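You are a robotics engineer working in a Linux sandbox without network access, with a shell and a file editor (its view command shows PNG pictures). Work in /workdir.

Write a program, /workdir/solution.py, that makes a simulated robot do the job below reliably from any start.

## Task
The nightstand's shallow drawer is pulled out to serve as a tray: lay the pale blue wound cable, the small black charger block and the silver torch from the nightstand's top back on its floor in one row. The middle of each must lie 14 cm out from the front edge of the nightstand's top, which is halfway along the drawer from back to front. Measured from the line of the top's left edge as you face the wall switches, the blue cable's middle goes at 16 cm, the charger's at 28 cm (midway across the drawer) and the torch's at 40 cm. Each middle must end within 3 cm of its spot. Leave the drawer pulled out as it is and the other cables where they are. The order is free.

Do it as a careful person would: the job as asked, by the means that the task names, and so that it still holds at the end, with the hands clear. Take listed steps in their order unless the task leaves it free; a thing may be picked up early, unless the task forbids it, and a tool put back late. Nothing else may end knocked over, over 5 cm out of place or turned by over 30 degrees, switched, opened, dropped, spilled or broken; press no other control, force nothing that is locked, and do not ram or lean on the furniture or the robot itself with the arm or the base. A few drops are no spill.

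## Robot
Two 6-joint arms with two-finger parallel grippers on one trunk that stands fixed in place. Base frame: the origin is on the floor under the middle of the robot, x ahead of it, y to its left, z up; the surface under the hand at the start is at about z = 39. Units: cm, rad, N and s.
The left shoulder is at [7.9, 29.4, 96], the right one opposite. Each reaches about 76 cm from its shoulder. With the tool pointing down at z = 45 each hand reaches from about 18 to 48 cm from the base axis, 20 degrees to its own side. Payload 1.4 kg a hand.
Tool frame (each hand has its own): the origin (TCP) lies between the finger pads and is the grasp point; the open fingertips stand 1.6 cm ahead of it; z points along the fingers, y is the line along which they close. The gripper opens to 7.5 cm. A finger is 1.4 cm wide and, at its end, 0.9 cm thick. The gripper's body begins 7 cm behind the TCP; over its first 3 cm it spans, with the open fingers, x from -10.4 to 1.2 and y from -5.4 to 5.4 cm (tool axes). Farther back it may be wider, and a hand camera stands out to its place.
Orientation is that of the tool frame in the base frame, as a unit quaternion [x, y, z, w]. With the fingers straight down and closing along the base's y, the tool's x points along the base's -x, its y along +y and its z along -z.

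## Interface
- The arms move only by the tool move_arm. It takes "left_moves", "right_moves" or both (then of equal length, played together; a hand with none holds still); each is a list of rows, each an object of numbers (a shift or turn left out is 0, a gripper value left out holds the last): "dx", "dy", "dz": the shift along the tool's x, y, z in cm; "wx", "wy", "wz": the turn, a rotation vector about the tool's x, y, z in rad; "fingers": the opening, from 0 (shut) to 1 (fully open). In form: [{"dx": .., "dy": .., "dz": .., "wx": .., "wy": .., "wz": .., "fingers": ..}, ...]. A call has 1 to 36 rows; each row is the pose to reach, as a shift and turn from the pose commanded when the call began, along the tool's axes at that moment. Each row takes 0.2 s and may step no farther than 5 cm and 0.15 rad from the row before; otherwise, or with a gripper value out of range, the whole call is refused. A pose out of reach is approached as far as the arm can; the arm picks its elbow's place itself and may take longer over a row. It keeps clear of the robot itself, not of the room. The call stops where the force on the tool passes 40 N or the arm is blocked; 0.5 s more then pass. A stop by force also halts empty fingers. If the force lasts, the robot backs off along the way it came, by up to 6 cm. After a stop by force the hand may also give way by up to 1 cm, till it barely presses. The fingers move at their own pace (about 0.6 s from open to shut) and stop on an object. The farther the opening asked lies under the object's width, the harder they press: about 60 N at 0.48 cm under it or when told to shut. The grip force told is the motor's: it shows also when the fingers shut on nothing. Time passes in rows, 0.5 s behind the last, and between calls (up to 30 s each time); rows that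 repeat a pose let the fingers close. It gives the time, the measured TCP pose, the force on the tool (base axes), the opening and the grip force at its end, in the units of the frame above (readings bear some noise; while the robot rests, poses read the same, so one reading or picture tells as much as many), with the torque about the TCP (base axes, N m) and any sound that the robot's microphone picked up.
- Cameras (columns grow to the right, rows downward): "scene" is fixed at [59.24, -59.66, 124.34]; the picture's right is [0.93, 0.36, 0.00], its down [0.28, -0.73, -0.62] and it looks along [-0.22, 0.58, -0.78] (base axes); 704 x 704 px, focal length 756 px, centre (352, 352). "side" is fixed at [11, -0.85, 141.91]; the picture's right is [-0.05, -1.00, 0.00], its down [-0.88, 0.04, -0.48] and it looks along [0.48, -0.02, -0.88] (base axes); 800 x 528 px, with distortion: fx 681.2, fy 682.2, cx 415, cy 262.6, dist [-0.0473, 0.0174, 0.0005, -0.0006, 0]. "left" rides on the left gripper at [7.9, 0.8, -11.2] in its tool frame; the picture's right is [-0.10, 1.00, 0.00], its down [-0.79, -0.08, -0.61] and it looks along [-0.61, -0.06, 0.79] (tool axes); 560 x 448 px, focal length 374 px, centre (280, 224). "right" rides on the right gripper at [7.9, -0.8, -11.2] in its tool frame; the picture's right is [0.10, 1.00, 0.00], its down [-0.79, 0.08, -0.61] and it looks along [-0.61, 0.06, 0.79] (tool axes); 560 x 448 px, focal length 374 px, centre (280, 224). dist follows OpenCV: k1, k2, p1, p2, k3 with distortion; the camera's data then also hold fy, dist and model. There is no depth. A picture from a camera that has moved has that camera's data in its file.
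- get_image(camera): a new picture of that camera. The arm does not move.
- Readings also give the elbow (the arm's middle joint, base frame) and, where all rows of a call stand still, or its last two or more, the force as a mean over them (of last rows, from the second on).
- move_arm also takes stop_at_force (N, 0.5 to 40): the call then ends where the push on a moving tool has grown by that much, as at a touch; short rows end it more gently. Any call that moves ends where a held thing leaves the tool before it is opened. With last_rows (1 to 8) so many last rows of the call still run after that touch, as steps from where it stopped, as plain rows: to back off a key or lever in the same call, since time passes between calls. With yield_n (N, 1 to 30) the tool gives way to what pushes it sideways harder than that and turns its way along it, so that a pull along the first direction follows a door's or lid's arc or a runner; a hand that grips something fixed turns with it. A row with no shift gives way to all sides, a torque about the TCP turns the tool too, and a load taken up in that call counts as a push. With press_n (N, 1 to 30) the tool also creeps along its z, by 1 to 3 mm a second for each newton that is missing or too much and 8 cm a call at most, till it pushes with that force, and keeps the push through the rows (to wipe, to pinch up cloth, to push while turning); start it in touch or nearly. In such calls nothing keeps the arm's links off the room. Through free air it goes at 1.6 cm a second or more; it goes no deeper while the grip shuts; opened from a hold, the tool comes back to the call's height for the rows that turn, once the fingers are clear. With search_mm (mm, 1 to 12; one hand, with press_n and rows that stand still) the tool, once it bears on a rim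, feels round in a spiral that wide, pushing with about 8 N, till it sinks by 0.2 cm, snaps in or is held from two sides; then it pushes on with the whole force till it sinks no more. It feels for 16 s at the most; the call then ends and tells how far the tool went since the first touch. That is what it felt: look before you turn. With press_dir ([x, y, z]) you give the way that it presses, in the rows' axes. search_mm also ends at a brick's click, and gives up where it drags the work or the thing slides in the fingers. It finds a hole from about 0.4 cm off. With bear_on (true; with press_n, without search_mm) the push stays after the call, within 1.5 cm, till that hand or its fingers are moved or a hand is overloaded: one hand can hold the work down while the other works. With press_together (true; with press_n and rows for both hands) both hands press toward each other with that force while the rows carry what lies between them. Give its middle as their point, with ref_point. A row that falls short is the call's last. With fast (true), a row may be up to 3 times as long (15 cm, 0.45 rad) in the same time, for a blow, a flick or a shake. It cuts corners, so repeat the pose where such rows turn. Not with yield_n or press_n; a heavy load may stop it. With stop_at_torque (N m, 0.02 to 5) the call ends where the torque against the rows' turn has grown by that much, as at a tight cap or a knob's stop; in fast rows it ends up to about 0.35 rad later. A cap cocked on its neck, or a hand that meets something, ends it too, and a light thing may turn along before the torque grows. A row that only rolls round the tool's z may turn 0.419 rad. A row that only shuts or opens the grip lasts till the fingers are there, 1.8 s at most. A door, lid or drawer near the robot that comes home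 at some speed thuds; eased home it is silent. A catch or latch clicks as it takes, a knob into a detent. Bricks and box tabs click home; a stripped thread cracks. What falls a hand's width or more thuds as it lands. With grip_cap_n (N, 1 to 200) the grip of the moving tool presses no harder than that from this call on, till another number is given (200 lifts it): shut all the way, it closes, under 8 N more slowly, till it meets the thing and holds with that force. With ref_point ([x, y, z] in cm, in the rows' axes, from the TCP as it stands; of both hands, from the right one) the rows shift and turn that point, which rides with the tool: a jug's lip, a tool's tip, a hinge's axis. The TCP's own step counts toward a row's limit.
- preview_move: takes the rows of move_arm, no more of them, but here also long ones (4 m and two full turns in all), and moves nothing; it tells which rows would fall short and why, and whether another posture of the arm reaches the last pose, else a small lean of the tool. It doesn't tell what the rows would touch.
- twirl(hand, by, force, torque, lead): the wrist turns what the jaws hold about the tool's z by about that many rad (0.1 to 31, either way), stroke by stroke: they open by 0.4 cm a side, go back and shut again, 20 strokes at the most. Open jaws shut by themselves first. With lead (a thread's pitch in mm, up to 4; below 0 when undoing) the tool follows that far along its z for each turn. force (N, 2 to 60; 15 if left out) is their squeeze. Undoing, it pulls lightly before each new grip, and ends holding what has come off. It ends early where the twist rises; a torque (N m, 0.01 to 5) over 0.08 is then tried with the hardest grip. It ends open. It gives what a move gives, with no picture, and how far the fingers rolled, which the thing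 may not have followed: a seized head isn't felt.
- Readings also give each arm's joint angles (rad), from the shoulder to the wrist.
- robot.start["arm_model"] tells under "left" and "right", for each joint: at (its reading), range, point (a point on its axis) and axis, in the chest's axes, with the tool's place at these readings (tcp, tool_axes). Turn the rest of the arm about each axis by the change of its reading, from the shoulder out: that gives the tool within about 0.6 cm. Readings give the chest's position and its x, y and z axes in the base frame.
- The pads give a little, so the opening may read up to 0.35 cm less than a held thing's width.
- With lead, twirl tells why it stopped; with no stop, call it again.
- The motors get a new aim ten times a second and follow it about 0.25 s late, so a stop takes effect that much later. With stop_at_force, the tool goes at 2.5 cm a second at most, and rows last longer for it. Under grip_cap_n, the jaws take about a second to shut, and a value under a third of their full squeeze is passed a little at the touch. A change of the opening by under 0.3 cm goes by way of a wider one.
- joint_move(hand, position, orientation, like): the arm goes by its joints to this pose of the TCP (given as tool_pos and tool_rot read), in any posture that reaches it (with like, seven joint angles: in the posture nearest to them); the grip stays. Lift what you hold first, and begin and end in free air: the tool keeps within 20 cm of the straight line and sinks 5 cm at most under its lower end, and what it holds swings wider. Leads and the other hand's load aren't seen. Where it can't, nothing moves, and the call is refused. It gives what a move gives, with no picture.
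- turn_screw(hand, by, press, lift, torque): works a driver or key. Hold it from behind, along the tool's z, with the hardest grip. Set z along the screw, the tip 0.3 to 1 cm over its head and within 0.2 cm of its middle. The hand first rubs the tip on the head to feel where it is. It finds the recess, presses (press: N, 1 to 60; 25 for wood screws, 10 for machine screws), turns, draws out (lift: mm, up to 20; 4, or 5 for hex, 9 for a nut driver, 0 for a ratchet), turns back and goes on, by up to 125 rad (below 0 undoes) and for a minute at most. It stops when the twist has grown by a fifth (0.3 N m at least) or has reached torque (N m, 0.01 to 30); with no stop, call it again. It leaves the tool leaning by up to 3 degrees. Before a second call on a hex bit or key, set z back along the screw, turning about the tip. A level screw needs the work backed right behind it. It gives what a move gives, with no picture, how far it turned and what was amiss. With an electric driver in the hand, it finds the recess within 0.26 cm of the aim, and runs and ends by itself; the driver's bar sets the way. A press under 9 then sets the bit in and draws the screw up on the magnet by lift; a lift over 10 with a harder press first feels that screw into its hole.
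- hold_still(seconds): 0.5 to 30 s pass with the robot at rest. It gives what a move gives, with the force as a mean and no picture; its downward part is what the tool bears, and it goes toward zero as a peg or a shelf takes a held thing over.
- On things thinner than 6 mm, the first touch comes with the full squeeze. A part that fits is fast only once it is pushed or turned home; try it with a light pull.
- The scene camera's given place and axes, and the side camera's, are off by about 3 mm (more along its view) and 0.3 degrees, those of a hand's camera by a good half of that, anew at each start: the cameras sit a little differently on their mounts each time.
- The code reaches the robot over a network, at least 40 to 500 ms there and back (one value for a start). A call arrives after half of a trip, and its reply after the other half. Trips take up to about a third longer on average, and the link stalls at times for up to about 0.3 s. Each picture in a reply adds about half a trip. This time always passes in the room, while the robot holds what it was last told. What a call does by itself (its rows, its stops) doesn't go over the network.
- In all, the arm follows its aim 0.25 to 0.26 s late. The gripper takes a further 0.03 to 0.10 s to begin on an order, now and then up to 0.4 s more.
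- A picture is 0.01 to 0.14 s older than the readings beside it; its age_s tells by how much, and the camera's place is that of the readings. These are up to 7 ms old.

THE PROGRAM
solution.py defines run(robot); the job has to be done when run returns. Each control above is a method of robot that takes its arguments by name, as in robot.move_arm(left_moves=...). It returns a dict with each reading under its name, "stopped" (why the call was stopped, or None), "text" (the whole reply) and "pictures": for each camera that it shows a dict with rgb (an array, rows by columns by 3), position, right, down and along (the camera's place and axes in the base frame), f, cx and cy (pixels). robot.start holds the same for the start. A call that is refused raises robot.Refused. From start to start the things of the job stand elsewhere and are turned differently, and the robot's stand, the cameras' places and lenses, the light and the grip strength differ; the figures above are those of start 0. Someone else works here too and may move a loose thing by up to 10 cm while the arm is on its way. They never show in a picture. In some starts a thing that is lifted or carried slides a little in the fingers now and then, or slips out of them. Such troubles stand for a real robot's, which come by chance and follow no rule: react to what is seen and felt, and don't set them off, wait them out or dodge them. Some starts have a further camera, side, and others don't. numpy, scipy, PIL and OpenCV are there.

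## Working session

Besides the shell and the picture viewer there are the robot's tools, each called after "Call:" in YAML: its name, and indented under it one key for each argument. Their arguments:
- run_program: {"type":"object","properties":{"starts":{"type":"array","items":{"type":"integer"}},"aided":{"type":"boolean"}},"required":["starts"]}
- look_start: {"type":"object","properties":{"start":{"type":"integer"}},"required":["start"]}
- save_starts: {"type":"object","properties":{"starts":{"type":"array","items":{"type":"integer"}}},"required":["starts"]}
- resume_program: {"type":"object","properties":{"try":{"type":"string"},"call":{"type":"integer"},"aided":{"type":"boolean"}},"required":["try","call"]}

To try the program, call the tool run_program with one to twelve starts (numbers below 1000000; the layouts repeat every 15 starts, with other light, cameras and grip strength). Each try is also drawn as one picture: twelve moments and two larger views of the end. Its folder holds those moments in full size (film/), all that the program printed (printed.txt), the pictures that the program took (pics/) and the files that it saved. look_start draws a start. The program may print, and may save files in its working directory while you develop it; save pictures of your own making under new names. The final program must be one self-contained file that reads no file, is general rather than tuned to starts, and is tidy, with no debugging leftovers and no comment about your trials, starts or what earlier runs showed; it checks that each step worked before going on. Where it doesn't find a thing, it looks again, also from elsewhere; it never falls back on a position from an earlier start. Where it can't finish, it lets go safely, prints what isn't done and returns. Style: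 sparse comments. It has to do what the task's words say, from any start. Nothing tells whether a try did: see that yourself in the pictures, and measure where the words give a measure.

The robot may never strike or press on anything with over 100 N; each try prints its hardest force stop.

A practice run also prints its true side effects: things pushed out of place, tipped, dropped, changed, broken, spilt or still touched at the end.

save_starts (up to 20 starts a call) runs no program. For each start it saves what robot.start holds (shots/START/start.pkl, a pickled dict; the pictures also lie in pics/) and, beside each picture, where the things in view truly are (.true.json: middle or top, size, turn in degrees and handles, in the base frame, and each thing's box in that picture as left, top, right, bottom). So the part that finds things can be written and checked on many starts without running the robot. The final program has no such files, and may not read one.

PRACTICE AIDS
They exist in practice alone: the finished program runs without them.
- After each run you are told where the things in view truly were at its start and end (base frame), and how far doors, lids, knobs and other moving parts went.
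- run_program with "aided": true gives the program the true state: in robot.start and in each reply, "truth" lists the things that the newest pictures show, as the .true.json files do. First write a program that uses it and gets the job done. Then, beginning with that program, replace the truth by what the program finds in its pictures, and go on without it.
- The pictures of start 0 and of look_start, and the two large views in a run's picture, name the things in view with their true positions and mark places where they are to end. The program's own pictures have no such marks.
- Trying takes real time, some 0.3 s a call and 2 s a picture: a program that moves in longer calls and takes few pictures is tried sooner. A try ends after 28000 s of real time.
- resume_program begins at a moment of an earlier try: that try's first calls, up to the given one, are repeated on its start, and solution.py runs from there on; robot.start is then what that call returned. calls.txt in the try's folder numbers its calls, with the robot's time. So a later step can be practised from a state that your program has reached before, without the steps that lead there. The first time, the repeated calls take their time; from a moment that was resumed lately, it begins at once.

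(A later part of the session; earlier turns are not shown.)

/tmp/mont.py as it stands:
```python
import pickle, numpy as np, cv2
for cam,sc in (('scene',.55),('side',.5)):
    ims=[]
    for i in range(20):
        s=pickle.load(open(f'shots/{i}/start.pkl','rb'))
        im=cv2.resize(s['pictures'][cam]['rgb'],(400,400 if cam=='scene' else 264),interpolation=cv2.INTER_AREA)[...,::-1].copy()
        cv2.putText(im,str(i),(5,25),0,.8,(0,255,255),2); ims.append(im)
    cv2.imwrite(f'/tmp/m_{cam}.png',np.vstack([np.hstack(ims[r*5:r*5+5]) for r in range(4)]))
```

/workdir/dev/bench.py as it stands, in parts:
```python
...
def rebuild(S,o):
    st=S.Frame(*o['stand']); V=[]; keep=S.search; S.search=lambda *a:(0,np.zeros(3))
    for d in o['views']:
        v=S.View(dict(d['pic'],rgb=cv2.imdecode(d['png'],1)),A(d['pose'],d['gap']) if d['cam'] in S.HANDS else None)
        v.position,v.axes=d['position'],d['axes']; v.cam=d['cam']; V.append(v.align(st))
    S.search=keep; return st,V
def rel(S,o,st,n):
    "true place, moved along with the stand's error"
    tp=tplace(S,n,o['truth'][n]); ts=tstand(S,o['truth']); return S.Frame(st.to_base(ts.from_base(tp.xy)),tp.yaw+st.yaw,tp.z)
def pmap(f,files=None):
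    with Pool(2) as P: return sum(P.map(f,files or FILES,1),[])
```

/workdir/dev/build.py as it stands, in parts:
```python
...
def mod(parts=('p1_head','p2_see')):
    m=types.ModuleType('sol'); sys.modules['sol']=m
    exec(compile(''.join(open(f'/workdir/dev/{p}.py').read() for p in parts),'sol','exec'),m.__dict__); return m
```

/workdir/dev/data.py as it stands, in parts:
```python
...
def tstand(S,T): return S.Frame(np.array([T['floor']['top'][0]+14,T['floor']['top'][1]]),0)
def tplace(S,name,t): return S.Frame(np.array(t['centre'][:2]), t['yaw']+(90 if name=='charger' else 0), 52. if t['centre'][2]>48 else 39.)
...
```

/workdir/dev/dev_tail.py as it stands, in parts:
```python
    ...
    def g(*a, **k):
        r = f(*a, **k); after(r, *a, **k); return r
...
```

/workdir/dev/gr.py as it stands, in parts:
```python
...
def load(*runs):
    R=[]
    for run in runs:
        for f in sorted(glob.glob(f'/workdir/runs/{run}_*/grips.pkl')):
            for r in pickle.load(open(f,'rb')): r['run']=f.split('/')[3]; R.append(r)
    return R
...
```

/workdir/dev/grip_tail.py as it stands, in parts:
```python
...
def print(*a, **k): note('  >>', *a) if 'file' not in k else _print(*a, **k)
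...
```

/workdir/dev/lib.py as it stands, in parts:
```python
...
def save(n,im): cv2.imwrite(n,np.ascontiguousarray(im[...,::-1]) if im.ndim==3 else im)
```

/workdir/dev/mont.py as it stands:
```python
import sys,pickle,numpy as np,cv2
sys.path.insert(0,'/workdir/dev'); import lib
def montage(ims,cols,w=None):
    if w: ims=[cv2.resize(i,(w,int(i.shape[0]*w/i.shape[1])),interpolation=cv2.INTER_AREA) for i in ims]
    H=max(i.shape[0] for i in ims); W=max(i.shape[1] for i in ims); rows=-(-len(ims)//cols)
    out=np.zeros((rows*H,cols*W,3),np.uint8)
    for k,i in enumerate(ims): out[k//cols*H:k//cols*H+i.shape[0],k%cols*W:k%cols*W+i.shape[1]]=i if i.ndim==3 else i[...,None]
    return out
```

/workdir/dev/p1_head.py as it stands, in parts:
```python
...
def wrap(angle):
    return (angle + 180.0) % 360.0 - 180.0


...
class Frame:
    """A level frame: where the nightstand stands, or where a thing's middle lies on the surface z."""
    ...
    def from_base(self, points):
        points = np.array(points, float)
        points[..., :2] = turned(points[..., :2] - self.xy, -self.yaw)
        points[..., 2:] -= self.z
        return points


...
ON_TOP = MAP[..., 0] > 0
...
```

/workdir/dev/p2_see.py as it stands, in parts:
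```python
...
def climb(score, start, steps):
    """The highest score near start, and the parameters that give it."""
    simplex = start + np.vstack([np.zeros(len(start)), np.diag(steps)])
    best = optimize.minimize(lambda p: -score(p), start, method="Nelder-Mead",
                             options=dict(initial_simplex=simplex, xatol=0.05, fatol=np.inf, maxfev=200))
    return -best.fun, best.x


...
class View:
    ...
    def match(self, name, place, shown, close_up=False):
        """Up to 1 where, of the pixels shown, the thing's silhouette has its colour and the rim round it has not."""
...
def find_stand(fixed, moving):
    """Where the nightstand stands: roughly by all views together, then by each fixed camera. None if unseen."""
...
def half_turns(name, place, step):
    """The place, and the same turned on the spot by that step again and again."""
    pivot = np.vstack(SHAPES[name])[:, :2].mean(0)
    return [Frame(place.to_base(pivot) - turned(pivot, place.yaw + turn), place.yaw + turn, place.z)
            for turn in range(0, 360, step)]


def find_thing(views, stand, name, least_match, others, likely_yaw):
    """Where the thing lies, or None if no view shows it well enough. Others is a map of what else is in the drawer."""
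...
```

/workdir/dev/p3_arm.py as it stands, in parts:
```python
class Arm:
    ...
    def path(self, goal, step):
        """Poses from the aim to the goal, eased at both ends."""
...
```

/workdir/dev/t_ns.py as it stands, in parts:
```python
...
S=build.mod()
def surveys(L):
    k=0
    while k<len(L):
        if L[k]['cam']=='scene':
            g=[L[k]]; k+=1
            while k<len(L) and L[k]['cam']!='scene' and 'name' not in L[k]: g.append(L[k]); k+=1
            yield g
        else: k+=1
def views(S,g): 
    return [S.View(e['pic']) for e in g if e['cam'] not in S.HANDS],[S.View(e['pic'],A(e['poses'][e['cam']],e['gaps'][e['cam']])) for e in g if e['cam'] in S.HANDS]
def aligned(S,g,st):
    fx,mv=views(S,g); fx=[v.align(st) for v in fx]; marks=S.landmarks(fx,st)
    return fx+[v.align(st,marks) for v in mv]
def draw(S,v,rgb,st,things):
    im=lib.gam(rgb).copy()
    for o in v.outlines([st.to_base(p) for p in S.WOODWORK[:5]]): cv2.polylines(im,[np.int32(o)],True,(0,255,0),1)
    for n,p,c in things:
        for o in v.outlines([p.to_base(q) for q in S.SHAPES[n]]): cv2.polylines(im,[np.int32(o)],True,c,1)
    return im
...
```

```bash
cd /workdir/dev; cat p3_arm.py; cat dev_tail.py; cat t_ns.py; cat tr.sh; ls ../runs | grep ^067
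```

```text
class Arm:
    """One arm. Its aim is the pose last commanded, its pose the one read."""

    def __init__(self, robot, hand):
        self.robot, self.hand = robot, hand
        self.note(robot.start)
        self.aim = self.pose.copy()
        self.parked = False

    def note(self, reply):
        turn = Rotation.from_quat(reply[f"{self.hand}_tool_rot"]) * FINGERS_DOWN.inv()
        self.pose = np.r_[reply[f"{self.hand}_tool_pos"], turn.as_euler("ZYX", degrees=True) * (1, -1, 1)]
        self.gap, self.grip = reply[f"{self.hand}_finger_gap"], reply[f"{self.hand}_finger_force"]
        self.joints = reply[f"{self.hand}_joint angles"]

    def command(self, control, goal, **arguments):
        """Gives the robot a call that takes this arm to the goal; false if it did not get there."""
        try:
            reply = control(**arguments)
        except self.robot.Refused as refusal:
            print(f"A move of the {self.hand} arm was refused: {refusal}")
            return False
        self.note(reply)
        short = "out of reach" in reply["text"] and (np.abs(wrap(self.pose - goal)) > (1, 1, 1.5, 3, 3, 3)).any()
        if reply["stopped"] or short:
            print(f"The {self.hand} arm was stopped: {reply['stopped'] or 'out of reach'}")
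            self.aim = self.pose.copy()
            self.note(self.robot.hold_still(seconds=1.0))  # the fingers may still be closing
            return False
        self.aim = goal.copy()
        return True

    def path(self, goal, step):
        """Poses from the aim to the goal, eased at both ends."""
        for count in itertools.count(2):
            t = np.linspace(0, 1, count + 1)
            poses = between(self.hand, self.aim, goal, t - 0.6 * np.sin(2 * np.pi * t) / (2 * np.pi))
            turns = (rotation(poses[:-1]).inv() * rotation(poses[1:])).magnitude()
            if np.linalg.norm(np.diff(poses[:, :3], axis=0), axis=1).max() <= step and turns.max() <= 0.11:
                return poses[1:]

    def follow(self, poses, gaps, **options):
        """Sends the poses as rows; false if the robot stopped on the way."""
        self.parked = False
        for first in range(0, len(poses), 22):
            part = poses[first:first + 22]
            back = rotation(self.aim).inv()
            steps = np.c_[back.apply(part[:, :3] - self.aim[:3]), (back * rotation(part)).as_rotvec()]
            rows = [dict(zip(("dx", "dy", "dz", "wx", "wy", "wz"), step.tolist())) for step in steps]
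            for row, gap in zip(rows, gaps[first:]):
                row["fingers"] = float(np.clip(gap / FULL_GAP, 0, 1))
            if not self.command(self.robot.move_arm, part[-1], **{f"{self.hand}_moves": rows}, **options):
                return False
        return True

    def move(self, goal, step=4.5, gap=None):
        poses = self.path(goal, step)
        return self.follow(poses, [] if gap is None else [gap] * len(poses))

    def touch_down(self, goal):
        """Comes down on the goal in small steps till the hand stops sinking, and eases off.

        Gives the height of the touch over the goal, or None if the arm was stopped.
        """
        height, sinking = self.pose[2] - goal[2], False
        while height > -1.3 and self.joints[1] < SHOULDER_STOP:
            step = 0.7 if height > 2.2 else 0.33
            target = raised(self.aim, -step)
            if height > 2.0:
                target[:2] += np.clip(0.7 * (goal[:2] - self.pose[:2]), -0.7, 0.7)
            if not self.move(target, 0.5):
                return None
            sunk = height - (self.pose[2] - goal[2])
            height -= max(sunk, 0)
            if sunk < 0.4 * step and (sinking and height < 1.3 or self.pose[2] - self.aim[2] > TOUCH_LAG):
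                break
            sinking = sinking or sunk > 0.6 * step
        self.rise(goal[2] + height + 0.1)
        return height

    def set_gap(self, gap, lift, **options):
        shares = np.minimum(np.arange(1, 9) / 6, 1)
        poses = np.array([raised(self.aim, lift * share) for share in shares])
        return self.follow(poses, self.gap + (gap - self.gap) * shares, **options)

    def shut(self, force):
        """Keeps the fingertips near the ground as they close; true if they have taken a proper hold."""
        lift = tip_depth(self.aim, THINNEST_GRIP) - tip_depth(self.aim, self.gap) - 0.3
        self.set_gap(0, lift, grip_cap_n=force)
        return self.holding and THINNEST_GRIP < self.gap < THICKEST_GRIP

    def let_go(self, gap):
        """Takes the fingertips off the ground as they open."""
        self.set_gap(gap, 0.8)

    @property
    def holding(self):
        return self.gap > 0.5 and self.grip > 4  # a stop may halt empty fingers half open

    def rise(self, z, step=3.0):
        return self.aim[2] >= z or self.move(raised(self.aim, z - self.aim[2]), step)

    def lift(self, z):
        """Lifts the load till it reads that height, a little at first; false if it gives way in the fingers."""
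        gap = self.gap
        for height in (min(self.aim[2] + 3.5, z + 1), z + 1):
            if not self.rise(height, 1.5) or abs(self.gap - gap) > 0.3:
                return False
        return self.pose[2] > z - 0.3 or self.rise(self.aim[2] + z - self.pose[2], 1.5)

    def set_down(self, goal):
        """Takes the load over the goal at its present height and lowers it till it rests."""
        height = self.aim[2] - goal[2]
        return (self.move(raised(goal, height), 1.0 if height < CLOSE else 2.5)
                and self.move(raised(goal, min(height, CLOSE + 1)), 2.0) and self.touch_down(goal) is not None)

    def station(self, bearing):
        bearing *= 1 if self.hand == "left" else -1
        return np.r_[ARM_AXIS[self.hand] + turned([32.0, 0.0], bearing), STATION_Z, bearing, 0.0, 0.0]

    def swing(self, bearing):
        """Goes by the joints, which also makes the aim known again after a stop."""
        goal = self.station(bearing)
        arrived = self.command(self.robot.joint_move, goal, hand=self.hand, position=goal[:3].tolist(),
                               orientation=rotation(goal).as_quat().tolist(), like=list(self.joints))
        self.parked = arrived and bearing == ASIDE
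        return arrived

    def park(self):
        """Swings the open hand out of the fixed cameras' sight."""
        if not self.parked:
            self.rise(self.aim[2] + 3 if self.aim[2] < TRAVEL_Z else 0, 1.5)
            self.rise(TRAVEL_Z)
            self.move(self.station(AHEAD), gap=FULL_GAP)
            self.swing(ASIDE)

    def go_over(self, pose, gap):
        if not (self.swing(AHEAD) if self.parked else self.rise(TRAVEL_Z)):
            return False
        high = raised(pose, max(TRAVEL_Z - pose[2], 1.0))
        return self.move(high, gap=gap) and self.move(pose, 3.0)




import pickle, time
np.set_printoptions(precision=1, suppress=True, linewidth=200)
LOG, TR, ST = [], {}, dict(pics=0)
def truth_things(reply):
    out = {}
    for t in reply.get('truth', []):
        n = t['name']
        if n == 'wound cable': n = {7.4: 'cable', 9.6: 'white', 10.2: 'dark'}.get(max(t['size']), 'other')
        if n == 'nightstand drawer': n = 'floor' if 'top' in t else 'drawer'
        out[n] = t
    return out
def tplace(name):
    t = TR.get(name)
    return t and Frame(np.array(t['centre'][:2]), t['yaw'] + (90 if name == 'charger' else 0), TOP_Z if t['centre'][2] > 48 else FLOOR_Z)
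def note(*a):
    with open('trace.txt', 'a') as f: print(*a, file=f)
def _view(self, camera):
    r = self.robot.get_image(camera=camera); TR.update(truth_things(r))
    LOG.append(dict(cam=camera, pic=r['pictures'][camera], truth=dict(TR), poses={h: a.pose.copy() for h, a in self.arms.items()}, gaps={h: a.gap for h, a in self.arms.items()}))
    return View(r['pictures'][camera], self.arms.get(camera))
Job.view = _view
def wrapf(owner, name, after):
    f = getattr(owner, name) if not isinstance(owner, dict) else owner[name]
    def g(*a, **k):
        r = f(*a, **k); after(r, *a, **k); return r
    if isinstance(owner, dict): owner[name] = g
    else: setattr(owner, name, g)
def a_survey(r, self, thorough):
    out = []
    for n in FROM_LEFT:
        p, t = self.places.get(n), tplace(n)
        out.append(f"{n[:5]} " + ("None" if p is None else f"{p.xy}{p.yaw:.0f} m{self.miss(n):.1f}" + (f" e{np.linalg.norm(p.xy - t.xy):.1f}/{wrap(p.yaw - t.yaw):.0f}" if t else "")))
    note(f"#{len(LOG)} survey{'T' if thorough else ''}", *out, 'D', [v for k, v in TR.get('drawer', {}).items() if k in ('slid', 'slid_to', 'travel', 'joint')] or TR.get('floor', {}).get('top'))
wrapf(Job, 'survey', a_survey)
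wrapf(globals(), 'plan', lambda r, room, name, place, failed: note('  plan', name, r and (r.grasp.hand[0], r.grasp.pose, round(r.grasp.gap, 1), r.release[:4], round(r.cost))))
def a_sight(r, view, name, place, least):
    t = tplace(name); LOG[-1].update(name=name, expect=(place.xy, place.yaw, place.z), seen=r and (r.xy, r.yaw, r.z))
    hd = LOG[-1]['poses'][LOG[-1]['cam']][3]
    note(f'  #{len(LOG)} sight', r and (turned(r.xy - place.xy, -hd), round(wrap(r.yaw - place.yaw)), round(r.z - place.z, 1)), 'vs truth', r and t and (turned(r.xy - t.xy, -hd), round(wrap(r.yaw - t.yaw))))
wrapf(globals(), 'sight', a_sight)
wrapf(Arm, 'touch_down', lambda r, self, goal: note('  touch', r and round(r, 2), (self.pose - goal)))
wrapf(Arm, 'set_gap', lambda r, self, gap, lift=0, **k: note('  gap', self.gap, self.pose - self.aim))
def a_follow(r, self, poses, gaps, **k):
    if self.gap < 4.6 and not len(gaps) and len(poses) > 3: note('   carry', round(self.gap, 2), 'z', round(self.pose[2]))
wrapf(Arm, 'follow', a_follow)
_print = print
def print(*a, file=None, **k):
    _print(*a, file=file, **k)
    if file is None: note('  >>', *a)
_run = run
def run(robot):
    robot.start['pictures'] = dict.fromkeys(['scene'] if NO_SIDE else ['scene', 'side'])
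    try: _run(robot)
    finally: pickle.dump(LOG, open('log.pkl', 'wb'))
def a_drag(r, self, move): note('  DRAG done', r, self.arms[move.grasp.hand].pose - self.arms[move.grasp.hand].aim)
wrapf(Job, 'drag', a_drag)
from data import *
import build
S=build.mod()
def surveys(L):
    k=0
    while k<len(L):
        if L[k]['cam']=='scene':
            g=[L[k]]; k+=1
            while k<len(L) and L[k]['cam']!='scene' and 'name' not in L[k]: g.append(L[k]); k+=1
            yield g
        else: k+=1
def views(S,g): 
    return [S.View(e['pic']) for e in g if e['cam'] not in S.HANDS],[S.View(e['pic'],A(e['poses'][e['cam']],e['gaps'][e['cam']])) for e in g if e['cam'] in S.HANDS]
def aligned(S,g,st):
    fx,mv=views(S,g); fx=[v.align(st) for v in fx]; marks=S.landmarks(fx,st)
    return fx+[v.align(st,marks) for v in mv]
def draw(S,v,rgb,st,things):
    im=lib.gam(rgb).copy()
    for o in v.outlines([st.to_base(p) for p in S.WOODWORK[:5]]): cv2.polylines(im,[np.int32(o)],True,(0,255,0),1)
    for n,p,c in things:
        for o in v.outlines([p.to_base(q) for q in S.SHAPES[n]]): cv2.polylines(im,[np.int32(o)],True,c,1)
    return im
if __name__=='__main__':
    L=pickle.load(open('/workdir/runs/066_start135006/log.pkl','rb')); G=list(surveys(L))
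    pickle.dump(L[:32],open('/tmp/l135006.pkl','wb'))
    fx,mv=views(S,G[0]); st=S.find_stand(fx,mv); T=G[0][-1]['truth']; print(st,tstand(S,T), G[0][0]['pic']['position'])
    for k in (0,2):
        g=G[k]; T=g[-1]['truth']; V=aligned(S,g,st); tp=tplace(S,'torch',T['torch']); print('true',tp)
        for v in V: print('  cands',[(c.xy,round(c.yaw),c.z) for c in S.candidates(v,st,'torch')])
        p=S.find_thing(V,st,'torch',.5,np.zeros(S.ON_TOP.shape,bool),None); print(p)
        ms=lambda p:np.array([v.match('torch',p,v.shows[p.z]) for v in V])
        print(' found',ms(p))
        for s in S.half_turns('torch',tp,180):
            sc,q=S.climb(lambda q: ms(S.Frame(q[:2],10*q[2],s.z)).sum(),np.r_[s.xy,s.yaw/10],[.6,.6,1.]); f=S.Frame(q[:2],10*q[2],s.z); print(' fit',f,ms(f),[round(v.match('torch',f,v.free),2) for v in V])
        ims=[cv2.resize(draw(S,v,e['pic']['rgb'],st,[('torch',p,(255,255,0)),('torch',tp,(255,0,255))]),(560,448)) for v,e in zip(V,g)]
        ims.append(cv2.resize(np.uint8(np.dstack([V[0].looks['torch']]*3)*255),(560,448)))
        lib.save(f'/tmp/ns{k}.png',np.vstack([np.hstack(ims[:3]),np.hstack(ims[3:])]))
#!/bin/bash
sed 's/array//g; s/np.float64//g; s/ minf//g; s/  */ /g; s/\[ /[/g; s/ vs truth/ T/; s/[(),'"'"']//g; s/the commanded pose.*//; s/^\( gap [0-9.]*\).*/\1/; s/^\( touch [-0-9.]* \[[^ ]* [^ ]*\).*/\1]/' /workdir/runs/$1/trace.txt | awk '/^ (gap|touch|carry|#)/{printf "%s;", $0; next} {printf "\n%s", $0}' | cut -c1-420; echo
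067_start1008
067_start135006
067_start2012
067_start2016
067_start50020
067_start61210
067_start61211
067_start731005
067_start90003
067_start90006
```

```bash
cd /workdir/dev; cat data.py build.py; cat > t_067.py <<'E'
from t_ns import *
import sys,glob
from multiprocessing import Pool
np.set_printoptions(precision=2,suppress=True,linewidth=200)
def one(d):
    L=pickle.load(open(d+'/log.pkl','rb')); g=next(surveys(L)); T=g[-1]['truth']
    fx,mv=views(S,g); st=S.find_stand(fx,mv); ts=tstand(S,T); V=aligned(S,g,st)
    out=[f"{d.split('/')[-1]} stand err {st.xy-ts.xy} {st.yaw-ts.yaw:.1f}"]
    tp=tplace(S,'torch',T['torch'])
    ms=lambda p,w='s':np.array([v.match('torch',p,v.shows[p.z] if w=='s' else v.free) for v in V])
    for s in S.half_turns('torch',tp,180):
        sc,q=S.climb(lambda q: ms(S.Frame(q[:2],10*q[2],s.z)).sum(),np.r_[s.xy,s.yaw/10],[.6,.6,1.]); f=S.Frame(q[:2],10*q[2],s.z)
        out.append(f"   fit {f.xy-tp.xy} {f.yaw:.0f} {ms(f)} {ms(f).sum():.2f} free {ms(f,'f')} {ms(f,'f').sum():.2f}")
    p=S.find_thing(V,st,'torch',.5,np.zeros(S.ON_TOP.shape,bool),None)
    ims=[cv2.resize(draw(S,v,e['pic']['rgb'],st,[('torch',p,(255,255,0)),('torch',tp,(255,0,255))]),(480,384)) for v,e in zip(V,g)]
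    ims.append(ims[0]*0)
    lib.save(f"/tmp/v067_{d.split('start')[-1]}.png",np.vstack([np.hstack(ims[:4]),np.hstack(ims[4:8])]))
    return '\n'.join(out)
if __name__=='__main__':
    with Pool(4) as p:
        for r in p.imap(one,sorted(glob.glob('/workdir/runs/067_*'))): print(r)
E
nproc; timeout 550 python t_067.py
```

```text
import sys,glob,os,pickle,numpy as np,cv2
sys.path.insert(0,'/workdir/dev'); import lib
from mont import montage
np.set_printoptions(precision=2,suppress=True,linewidth=200)
def named(T):
    T=dict(T)
    if 'blue' in T: T['cable']=T.pop('blue')
    return T
def parked():
    for d in sorted(glob.glob('/workdir/runs/007_*')):
        s=int(d.split('start')[1]); yield s,pickle.load(open(d+'/log.pkl','rb')),named(lib.truth(s))
def starts():
    for s in sorted(map(int,os.listdir('/workdir/shots'))): yield s,lib.load(s),named(lib.truth(s))
def tstand(S,T): return S.Frame(np.array([T['floor']['top'][0]+14,T['floor']['top'][1]]),0)
def tplace(S,name,t): return S.Frame(np.array(t['centre'][:2]), t['yaw']+(90 if name=='charger' else 0), 52. if t['centre'][2]>48 else 39.)
def err(S,n,pl,t):
    if pl is None: return [np.nan]*3
    tp=tplace(S,n,t); d=pl.xy-tp.xy
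    return [*S.turned(d,-tp.yaw),S.wrap(pl.yaw-tp.yaw)] if pl.z==tp.z else [99,99,0]
class A: 
    def __init__(s,pose,gap=7.5): s.pose,s.gap=pose,gap
import types,sys
def mod(parts=('p1_head','p2_see')):
    m=types.ModuleType('sol'); sys.modules['sol']=m
    exec(compile(''.join(open(f'/workdir/dev/{p}.py').read() for p in parts),'sol','exec'),m.__dict__); return m
2
067_start1008 stand err [-0.01 -0.28] 0.3
   fit [0.11 0.06] -0 [0.66 0.16 0.71 0.   0.8  0.86 0.6 ] 3.78 free [0.43 0.16 0.53 0.   0.8  0.86 0.6 ] 3.38
   fit [0.27 0.17] 183 [0.65 0.15 0.65 0.   0.51 0.59 0.62] 3.18 free [0.41 0.21 0.51 0.01 0.51 0.59 0.62] 2.87
067_start135006 stand err [-0.86  0.58] -0.4
   fit [-0.29  0.55] 1 [0.86 0.22 0.36 0.14 0.64 0.41 0.  ] 2.62 free [0.86 0.26 0.36 0.15 0.64 0.38 0.  ] 2.65
   fit [-0.14  0.79] 185 [0.6  0.2  0.5  0.12 0.43 0.42 0.  ] 2.27 free [0.6  0.27 0.39 0.19 0.43 0.42 0.  ] 2.31
067_start2012 stand err [0.51 0.92] 0.2
   fit [0.55 0.7 ] 1 [0.91 0.38 0.77 0.13 0.74 0.62 0.74] 4.29 free [0.67 0.34 0.59 0.11 0.74 0.62 0.74] 3.81
   fit [0.78 0.85] 183 [0.73 0.37 0.68 0.13 0.54 0.57 0.66] 3.68 free [0.56 0.36 0.47 0.09 0.54 0.57 0.66] 3.26
067_start2016 stand err [-0.03  0.39] -0.0
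   fit [-0.2   0.72] 1 [0.44 0.22 0.61 0.17 0.54 0.54 0.  ] 2.52 free [0.44 0.26 0.55 0.21 0.54 0.53 0.  ] 2.53
   fit [-0.13  1.  ] 184 [0.44 0.21 0.83 0.18 0.41 0.5  0.  ] 2.57 free [0.31 0.29 0.61 0.26 0.41 0.48 0.  ] 2.35
067_start50020 stand err [0.48 0.8 ] -0.6
   fit [0.58 0.58] 1 [0.4  0.09 0.52 0.01 0.82 0.9  0.43] 3.17 free [0.34 0.21 0.38 0.02 0.82 0.91 0.43] 3.12
   fit [0.62 0.75] 185 [0.41 0.09 0.42 0.01 0.51 0.64 0.44] 2.52 free [0.33 0.25 0.43 0.03 0.51 0.61 0.44] 2.60
067_start61210 stand err [0.28 2.01] 0.0
   fit [0.5  1.51] 0 [0.13 0.12 0.48 0.02 0.72 0.78 0.37] 2.62 free [0.28 0.29 0.44 0.04 0.72 0.82 0.37] 2.97
   fit [0.63 1.69] 185 [0.13 0.11 0.4  0.02 0.52 0.62 0.39] 2.19 free [0.24 0.33 0.46 0.02 0.52 0.62 0.39] 2.58
067_start61211 stand err [0.05 1.24] 0.5
   fit [0.1 1.6] 4 [0.75 0.41 0.73 0.17 0.19 0.7  0.  ] 2.96 free [0.4  0.34 0.53 0.21 0.19 0.7  0.  ] 2.37
   fit [0.5  1.77] 181 [0.52 0.37 0.64 0.57 0.13 0.6  0.  ] 2.83 free [0.36 0.32 0.42 0.52 0.13 0.6  0.  ] 2.36
067_start731005 stand err [ 0.06 -0.12] 0.4
   fit [0.18 0.32] -1 [0.16 0.27 0.67 0.01 0.44 0.64 0.51] 2.70 free [0.25 0.35 0.5  0.02 0.44 0.63 0.51] 2.70
   fit [0.65 0.43] 182 [0.15 0.26 0.56 0.01 0.49 0.57 0.52] 2.57 free [0.2  0.35 0.49 0.04 0.49 0.57 0.52] 2.66
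067_start90003 stand err [-0.88  0.16] -1.4
   fit [-0.45 -0.11] -0 [0.48 0.19 0.72 0.   0.68 0.82 0.58] 3.48 free [0.29 0.19 0.56 0.   0.68 0.82 0.58] 3.13
   fit [-0.22 -0.19] 181 [0.48 0.19 0.65 0.   0.48 0.53 0.59] 2.91 free [0.34 0.26 0.53 0.   0.48 0.53 0.59] 2.72
067_start90006 stand err [0.06 0.41] -0.0
   fit [0.21 0.09] -0 [0.53 0.25 0.13 0.02 0.71 0.54 0.  ] 2.18 free [0.63 0.33 0.22 0.   0.71 0.51 0.  ] 2.40
   fit [-0.39  1.27] 183 [0.53 0.25 0.86 0.27 0.19 0.31 0.  ] 2.41 free [0.28 0.29 0.59 0.25 0.19 0.31 0.  ] 1.91
```

View /tmp/v067_90006.png

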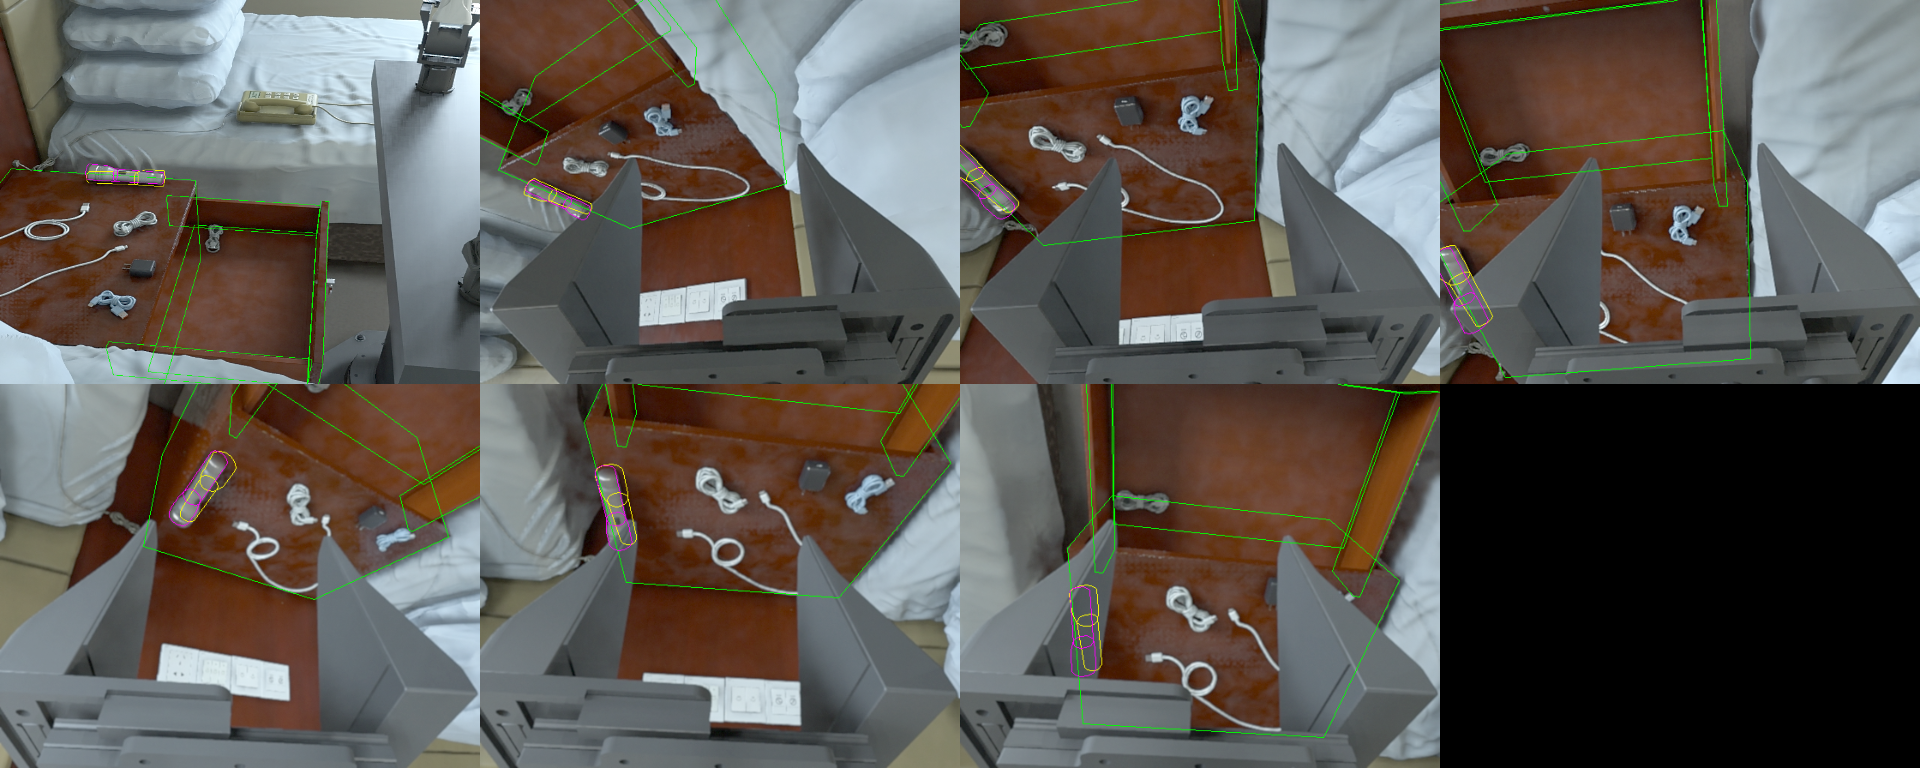

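View /tmp/v067_135006.png

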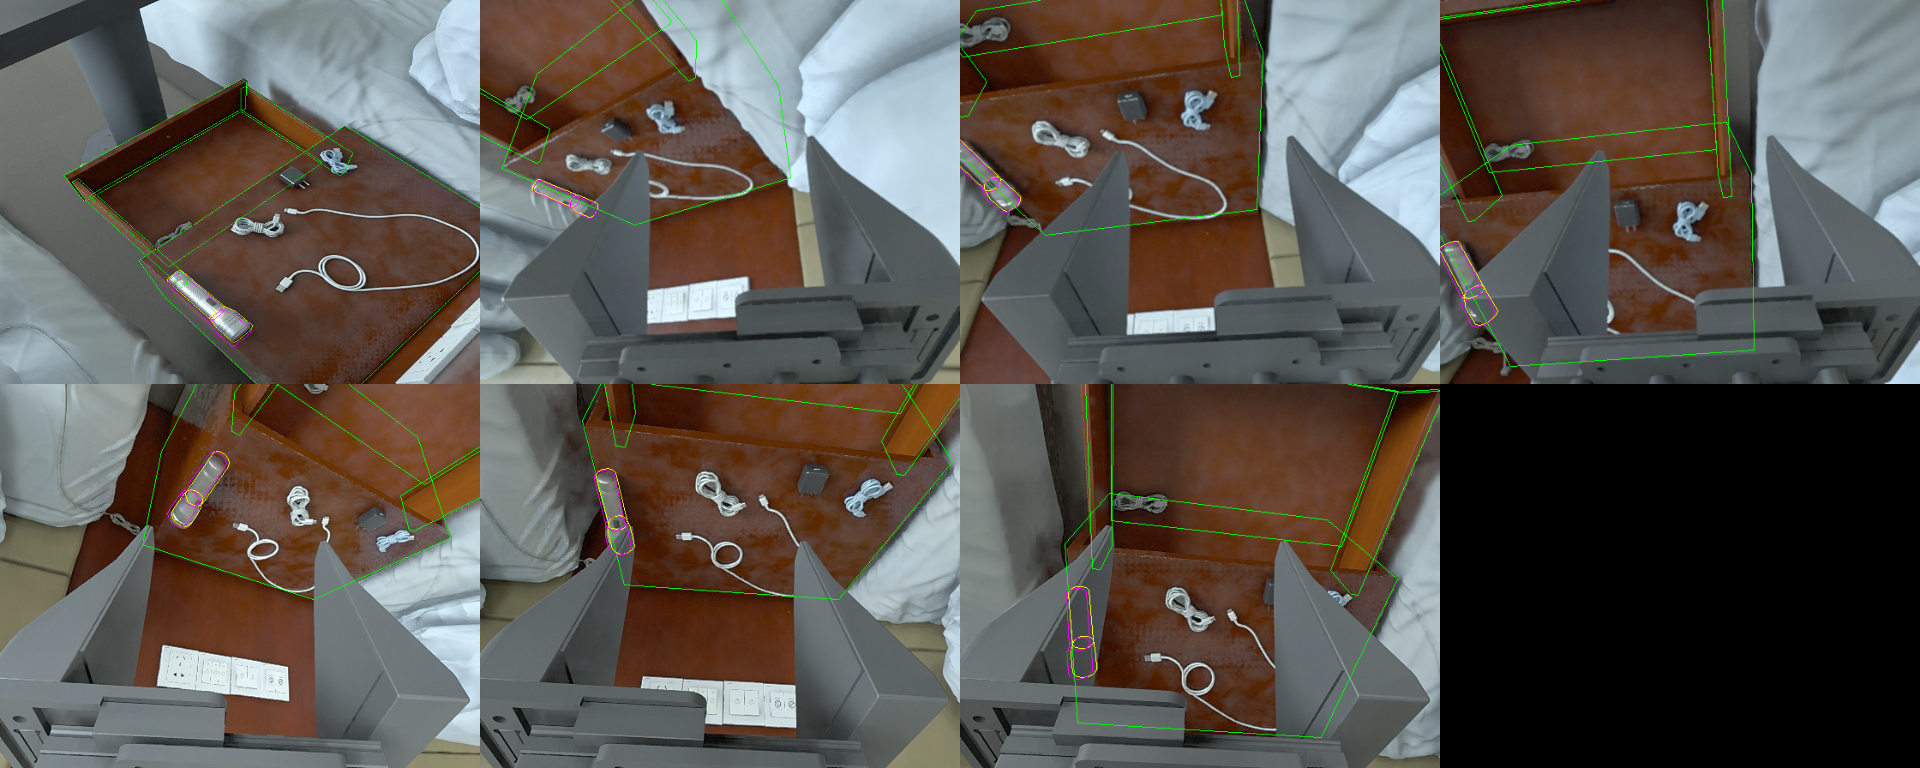

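```bash
cd /workdir/dev; cat bench.py mkbench.py; ls /tmp/bench | wc -l; du -sh /tmp/bench; cat t_flip3.py; df -h /tmp /workdir | tail -2
```

```text
from data import *
import build
from multiprocessing import Pool
FILES=sorted(glob.glob('/tmp/bench/*.pkl'))
def rebuild(S,o):
    st=S.Frame(*o['stand']); V=[]; keep=S.search; S.search=lambda *a:(0,np.zeros(3))
    for d in o['views']:
        v=S.View(dict(d['pic'],rgb=cv2.imdecode(d['png'],1)),A(d['pose'],d['gap']) if d['cam'] in S.HANDS else None)
        v.position,v.axes=d['position'],d['axes']; v.cam=d['cam']; V.append(v.align(st))
    S.search=keep; return st,V
def rel(S,o,st,n):
    "true place, moved along with the stand's error"
    tp=tplace(S,n,o['truth'][n]); ts=tstand(S,o['truth']); return S.Frame(st.to_base(ts.from_base(tp.xy)),tp.yaw+st.yaw,tp.z)
def pmap(f,files=None):
    with Pool(2) as P: return sum(P.map(f,files or FILES,1),[])
from t_ns import *
from multiprocessing import Pool
def one(f):
    try: L=pickle.load(open(f,'rb'))
    except Exception: return []
    if not isinstance(L,list) or not L or 'cam' not in L[0] or 'gaps' not in L[0]: return []
    out=[]; last=None; st={}
    for k,g in enumerate(surveys(L)):
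        T=g[-1]['truth']
        if 'floor' not in T or 'torch' not in T: continue
        key=(len(g),str([T.get(n,{}).get('centre') for n in ('torch','cable','charger')]))
        if key==last: continue
        same_torch=last and last[0]==len(g) and last[1].split(']')[0]==key[1].split(']')[0]
        last=key
        if same_torch and len(g)<4: continue
        sets=[g]+([[e for e in g if e['cam']!='side']] if len(g)>4 and g[1]['cam']=='side' else [])
        for gg in sets:
            side=any(e['cam']=='side' for e in gg)
            if side not in st: st[side]=S.find_stand(*views(S,gg))
            s=st[side]; V=aligned(S,gg,s)
            out.append(dict(run=f.split('/')[-2],k=k,stand=(s.xy,s.yaw),truth={n:T[n] for n in T if n in('torch','cable','charger','floor','white','dark')},
              views=[dict(cam=e['cam'],pic=dict(e['pic'],rgb=None),png=cv2.imencode('.png',e['pic']['rgb'])[1],pose=e['poses'].get(e['cam']),gap=e['gaps'].get(e['cam']),position=v.position,axes=v.axes) for e,v in zip(gg,V)]))
    pickle.dump(out,open('/tmp/bench/'+f.split('/')[-2]+'.pkl','wb')); return [(o['run'],len(o['views'])) for o in out]
if __name__=='__main__':
    os.makedirs('/tmp/bench',exist_ok=True)
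    fs=[f for f in sorted(glob.glob('/workdir/runs/*/log.pkl')) if not f.split('/')[-2][:3] in ('057','058','059','060','061','062')]
    with Pool(2) as P: R=sum(P.map(one,fs,1),[])
    import collections; print(collections.Counter(n for _,n in R))
107
686M	/tmp/bench
from replay import *
import os, lib, copy
from multiprocessing import Pool
np.set_printoptions(precision=2, suppress=True, linewidth=200)
def judge(tag,vs):
    st=S.find_stand(vs,[]); [v.align(st) for v in vs]
    p=S.find_thing(vs,st,'torch',.6)
    if p is None: return tag,None
    out=[]
    for s in S.half_turns('torch',p,180):
        f=lambda q,vs=vs:[v.match('torch',S.Frame(q[:2],10*q[2],p.z),p.z) for v in vs]
        sc,q=S.climb(lambda q:sum(f(q)),np.r_[s.xy,s.yaw/10],[.6,.6,1.])
        un=[copy.copy(v) for v in vs]
        for v in un: v.shows={52.:v.free,39.:v.free}
        out.append((abs(S.wrap(10*q[2]))<90,np.array(f(q)),np.array(f(q,un))))
    out.sort(key=lambda o:not o[0])
    return tag,out[0][1]-out[1][1],out[0][2]-out[1][2]
def one(a):
    if isinstance(a,int):
        St=lib.load(a); return judge(a,[S.View(St['pictures'][c]) for c in ('scene','side')])
    names=sorted(n[:-4] for n in os.listdir(f'/workdir/runs/{a}/pics') if n.endswith('png'))[4:]
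    return judge(a,[view(a,n) for n in names[:2]])
if __name__=='__main__':
    runs=sorted(os.path.basename(d) for d in glob.glob('/workdir/runs/04[23]_*'))+sorted(map(int,os.listdir('/workdir/shots')))
    with Pool(2) as P: res=P.map(one,runs)
    import pickle; pickle.dump(res,open('/tmp/flip3.pkl','wb'))
    for r in res:
        if r[1] is None: print(r)
        elif min(r[1].sum(),r[2].sum())<0.15: print(*r)
/dev/vda        252G  8.8G   73G  11% /
/dev/vda        252G  8.8G   73G  11% /
```

```bash
cd /workdir/dev; ls /tmp/bench | cut -c1-3 | uniq -c; cat > t_add.py <<'E'
from mkbench import *
if __name__=='__main__':
    fs=[f for f in sorted(glob.glob('/workdir/runs/06[67]_*/log.pkl')) if not os.path.exists('/tmp/bench/'+f.split('/')[-2]+'.pkl')]
    print(fs)
    with Pool(2) as P: print(sum(P.map(one,fs,1),[]))
E
timeout 560 python t_add.py
```

```text
      1 003
      1 004
      2 008
      3 011
      5 015
      6 016
      3 019
      8 022
      6 023
      5 034
      3 041
      2 045
      5 046
      6 047
      6 048
      3 049
      8 050
      6 051
      3 052
      5 053
      6 063
      8 065
      6 066
['/workdir/runs/067_start1008/log.pkl', '/workdir/runs/067_start135006/log.pkl', '/workdir/runs/067_start2012/log.pkl', '/workdir/runs/067_start2016/log.pkl', '/workdir/runs/067_start50020/log.pkl', '/workdir/runs/067_start61210/log.pkl', '/workdir/runs/067_start61211/log.pkl', '/workdir/runs/067_start731005/log.pkl', '/workdir/runs/067_start90003/log.pkl', '/workdir/runs/067_start90006/log.pkl']
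[('067_start1008', 7), ('067_start135006', 7), ('067_start2012', 7), ('067_start2016', 7), ('067_start50020', 7), ('067_start61210', 7), ('067_start61211', 7), ('067_start731005', 7), ('067_start90003', 7), ('067_start90006', 7)]
```

```bash
cd /workdir/dev; cat > t_ht.py <<'E'
from bench import *
S=build.mod()
def one(f):
    R=[]
    for o in pickle.load(open(f,'rb')):
        st,V=rebuild(S,o); t=o['truth']['torch']
        if t['centre'][2]<48 and len(V)<4 and o['k']>1: continue
        p=S.find_thing(V,st,'torch',.4,np.zeros(S.ON_TOP.shape,bool),None); tp=rel(S,o,st,'torch')
        if p is None or np.linalg.norm(p.xy-tp.xy)>4: R.append(dict(run=o['run'],k=o['k'],lost=True)); continue
        flipped=abs(S.wrap(p.yaw-tp.yaw))>90
        ways=S.half_turns('torch',p,180)[::-1 if flipped else 1]
        M={}
        for w in ('shows','free'):
            m=np.zeros((2,len(V)))
            for i,s in enumerate(ways):
                for j,v in enumerate(V):
                    shown=v.shows[p.z] if w=='shows' else v.free
                    f=lambda q: v.match('torch',S.Frame(s.xy+q[:2],s.yaw+10*q[2],s.z),shown)-0.02*(q[:2]@q[:2])-0.05*q[2]**2
                    m[i,j]=S.climb(f,np.zeros(3),[.5,.5,.4])[0]
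            M[w]=m
        R.append(dict(run=o['run'],k=o['k'],lost=False,flipped=flipped,M=M,cams=[v.cam for v in V],z=p.z,xy=st.from_base(p.xy)))
    return R
if __name__=='__main__':
    R=pmap(one); pickle.dump(R,open('/tmp/ht.pkl','wb')); print(len(R))
E
(timeout 3000 python t_ht.py > /tmp/ht.out 2>&1 &) ; sleep 500; cat /tmp/ht.out
```

```text
361
```

```bash
cd /workdir/dev; cat > t_ht2.py <<'E'
import pickle,numpy as np
np.set_printoptions(precision=2,suppress=True,linewidth=200)
R=pickle.load(open('/tmp/ht.pkl','rb'))
print('lost',[(r['run'],r['k']) for r in R if r['lost']])
R=[r for r in R if not r['lost']]
def crit(r,kind):
    a,b=r['M']['shows'],r['M']['free']; m=(a+b)/2 if r['z']==52 else a
    d=m[0]-m[1]; best=m.max(0)
    if kind=='sum': return d.sum()
    if kind=='sq': return (m[0]**2-m[1]**2).sum()
    if kind=='cube': return (m[0]**3-m[1]**3).sum()
    if kind=='free': return (b[0]-b[1]).sum() if r['z']==52 else d.sum()
    if kind=='freesq': return (b[0]**2-b[1]**2).sum() if r['z']==52 else (m[0]**2-m[1]**2).sum()
import collections
for grp in sorted({(len(r['cams']),'side' in r['cams'],r['z']) for r in R}):
    G=[r for r in R if (len(r['cams']),'side' in r['cams'],r['z'])==grp]
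    print(grp,len(G),'now flipped',sum(r['flipped'] for r in G))
    for k in ('sum','sq','cube','free','freesq'):
        c=np.array([crit(r,k) for r in G]); print('    ',k,(c<0).sum(),np.sort(c)[:6],'med',round(np.median(c),2))
for r in R:
    if r['flipped'] or crit(r,'sq')<0.02: print(r['run'],r['k'],r['flipped'],r['z'],r['xy'],r['cams'],'\n',r['M']['shows'],'\n',r['M']['free'])
E
python t_ht2.py | cut -c1-200 | head -150
```

```text
lost [('066_start135006', 2)]
(1, False, 39.0) 1 now flipped 0
     sum 0 [0.15] med 0.15
     sq 0 [0.19] med 0.19
     cube 0 [0.18] med 0.18
     free 0 [0.15] med 0.15
     freesq 0 [0.19] med 0.19
(1, False, 52.0) 4 now flipped 0
     sum 0 [0.39 0.39 0.4  0.41] med 0.39
     sq 0 [0.54 0.54 0.54 0.55] med 0.54
     cube 0 [0.57 0.57 0.57 0.58] med 0.57
     free 0 [0.39 0.39 0.4  0.41] med 0.39
     freesq 0 [0.54 0.54 0.54 0.55] med 0.54
(2, True, 39.0) 61 now flipped 1
     sum 1 [-0.16  0.22  0.26  0.27  0.27  0.27] med 0.35
     sq 1 [-0.18  0.25  0.31  0.31  0.32  0.33] med 0.42
     cube 1 [-0.16  0.21  0.27  0.28  0.29  0.29] med 0.39
     free 1 [-0.16  0.22  0.26  0.27  0.27  0.27] med 0.35
     freesq 1 [-0.18  0.25  0.31  0.31  0.32  0.33] med 0.42
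(2, True, 52.0) 121 now flipped 1
     sum 1 [-0.23  0.33  0.34  0.35  0.35  0.36] med 0.77
     sq 1 [-0.24  0.35  0.45  0.45  0.45  0.47] med 1.07
     cube 1 [-0.21  0.29  0.38  0.4   0.46  0.46] med 1.13
     free 1 [-0.18  0.3   0.32  0.36  0.36  0.37] med 0.78
     freesq 1 [-0.16  0.31  0.4   0.42  0.44  0.46] med 1.07
(5, False, 39.0) 112 now flipped 1
     sum 1 [-0.21  0.33  0.33  0.34  0.34  0.74] med 1.01
     sq 1 [-0.26  0.44  0.44  0.45  0.45  0.96] med 1.32
     cube 1 [-0.23  0.44  0.45  0.45  0.46  0.96] med 1.34
     free 1 [-0.21  0.33  0.33  0.34  0.34  0.74] med 1.01
     freesq 1 [-0.26  0.44  0.44  0.45  0.45  0.96] med 1.32
(5, False, 52.0) 16 now flipped 1
     sum 1 [-0.1   0.8   0.89  0.91  1.25  1.34] med 1.4
     sq 1 [-0.11  0.81  0.89  0.96  1.57  1.57] med 1.73
     cube 1 [-0.09  0.75  0.83  0.88  1.54  1.55] med 1.8
     free 1 [-0.09  0.81  0.91  0.92  1.25  1.31] med 1.38
     freesq 1 [-0.05  0.81  0.9   0.98  1.49  1.58] med 1.69
(6, True, 39.0) 35 now flipped 1
     sum 1 [-0.31  0.44  0.45  0.45  0.46  0.96] med 1.33
     sq 1 [-0.38  0.54  0.54  0.55  0.56  1.25] med 1.74
     cube 1 [-0.34  0.51  0.52  0.52  0.54  1.24] med 1.74
     free 1 [-0.31  0.44  0.45  0.45  0.46  0.96] med 1.33
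     freesq 1 [-0.38  0.54  0.54  0.55  0.56  1.25] med 1.74
(7, False, 52.0) 10 now flipped 1
     sum 1 [-0.26  1.03  1.14  1.16  1.34  1.34] med 1.34
     sq 1 [-0.28  0.98  1.24  1.24  1.46  1.49] med 1.47
     cube 1 [-0.24  0.85  1.1   1.17  1.38  1.4 ] med 1.39
     free 1 [-0.13  1.06  1.13  1.15  1.18  1.29] med 1.24
     freesq 1 [-0.13  1.01  1.19  1.28  1.37  1.38] med 1.37
046_start61214 3 True 52.0 [  7.83 -26.7 ] ['scene', 'side'] 
 [[0.32 0.59]
 [0.4  0.79]] 
 [[0.32 0.63]
 [0.46 0.68]]
047_start61203 1 True 39.0 [-12.97 -10.63] ['scene', 'side'] 
 [[0.5  0.59]
 [0.63 0.63]] 
 [[0.5  0.57]
 [0.63 0.63]]
047_start61204 3 True 39.0 [-10.44 -16.09] ['scene', 'side', 'left', 'left', 'right', 'right'] 
 [[0.44 0.55 0.62 0.55 0.63 0.39]
 [0.64 0.67 0.61 0.52 0.69 0.36]] 
 [[0.4  0.5  0.62 0.55 0.63 0.39]
 [0.64 0.68 0.61 0.52 0.69 0.36]]
047_start61204 3 True 39.0 [-10.51 -15.89] ['scene', 'left', 'left', 'right', 'right'] 
 [[0.46 0.61 0.52 0.63 0.39]
 [0.65 0.61 0.51 0.68 0.35]] 
 [[0.41 0.61 0.52 0.63 0.39]
 [0.65 0.61 0.51 0.68 0.35]]
066_start135006 0 True 52.0 [ 15.99 -24.89] ['scene', 'left', 'left', 'right', 'right'] 
 [[0.64 0.32 0.7  0.   0.34]
 [0.61 0.23 0.83 0.   0.44]] 
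 [[0.64 0.28 0.58 0.   0.34]
 [0.61 0.31 0.59 0.   0.42]]
067_start90006 0 True 52.0 [ 14.94 -24.85] ['scene', 'left', 'left', 'left', 'right', 'right', 'right'] 
 [[0.39 0.27 0.74 0.33 0.48 0.45 0.  ]
 [0.53 0.25 0.88 0.32 0.5  0.55 0.  ]] 
 [[0.43 0.38 0.6  0.28 0.48 0.45 0.  ]
 [0.49 0.36 0.6  0.28 0.5  0.5  0.  ]]
```

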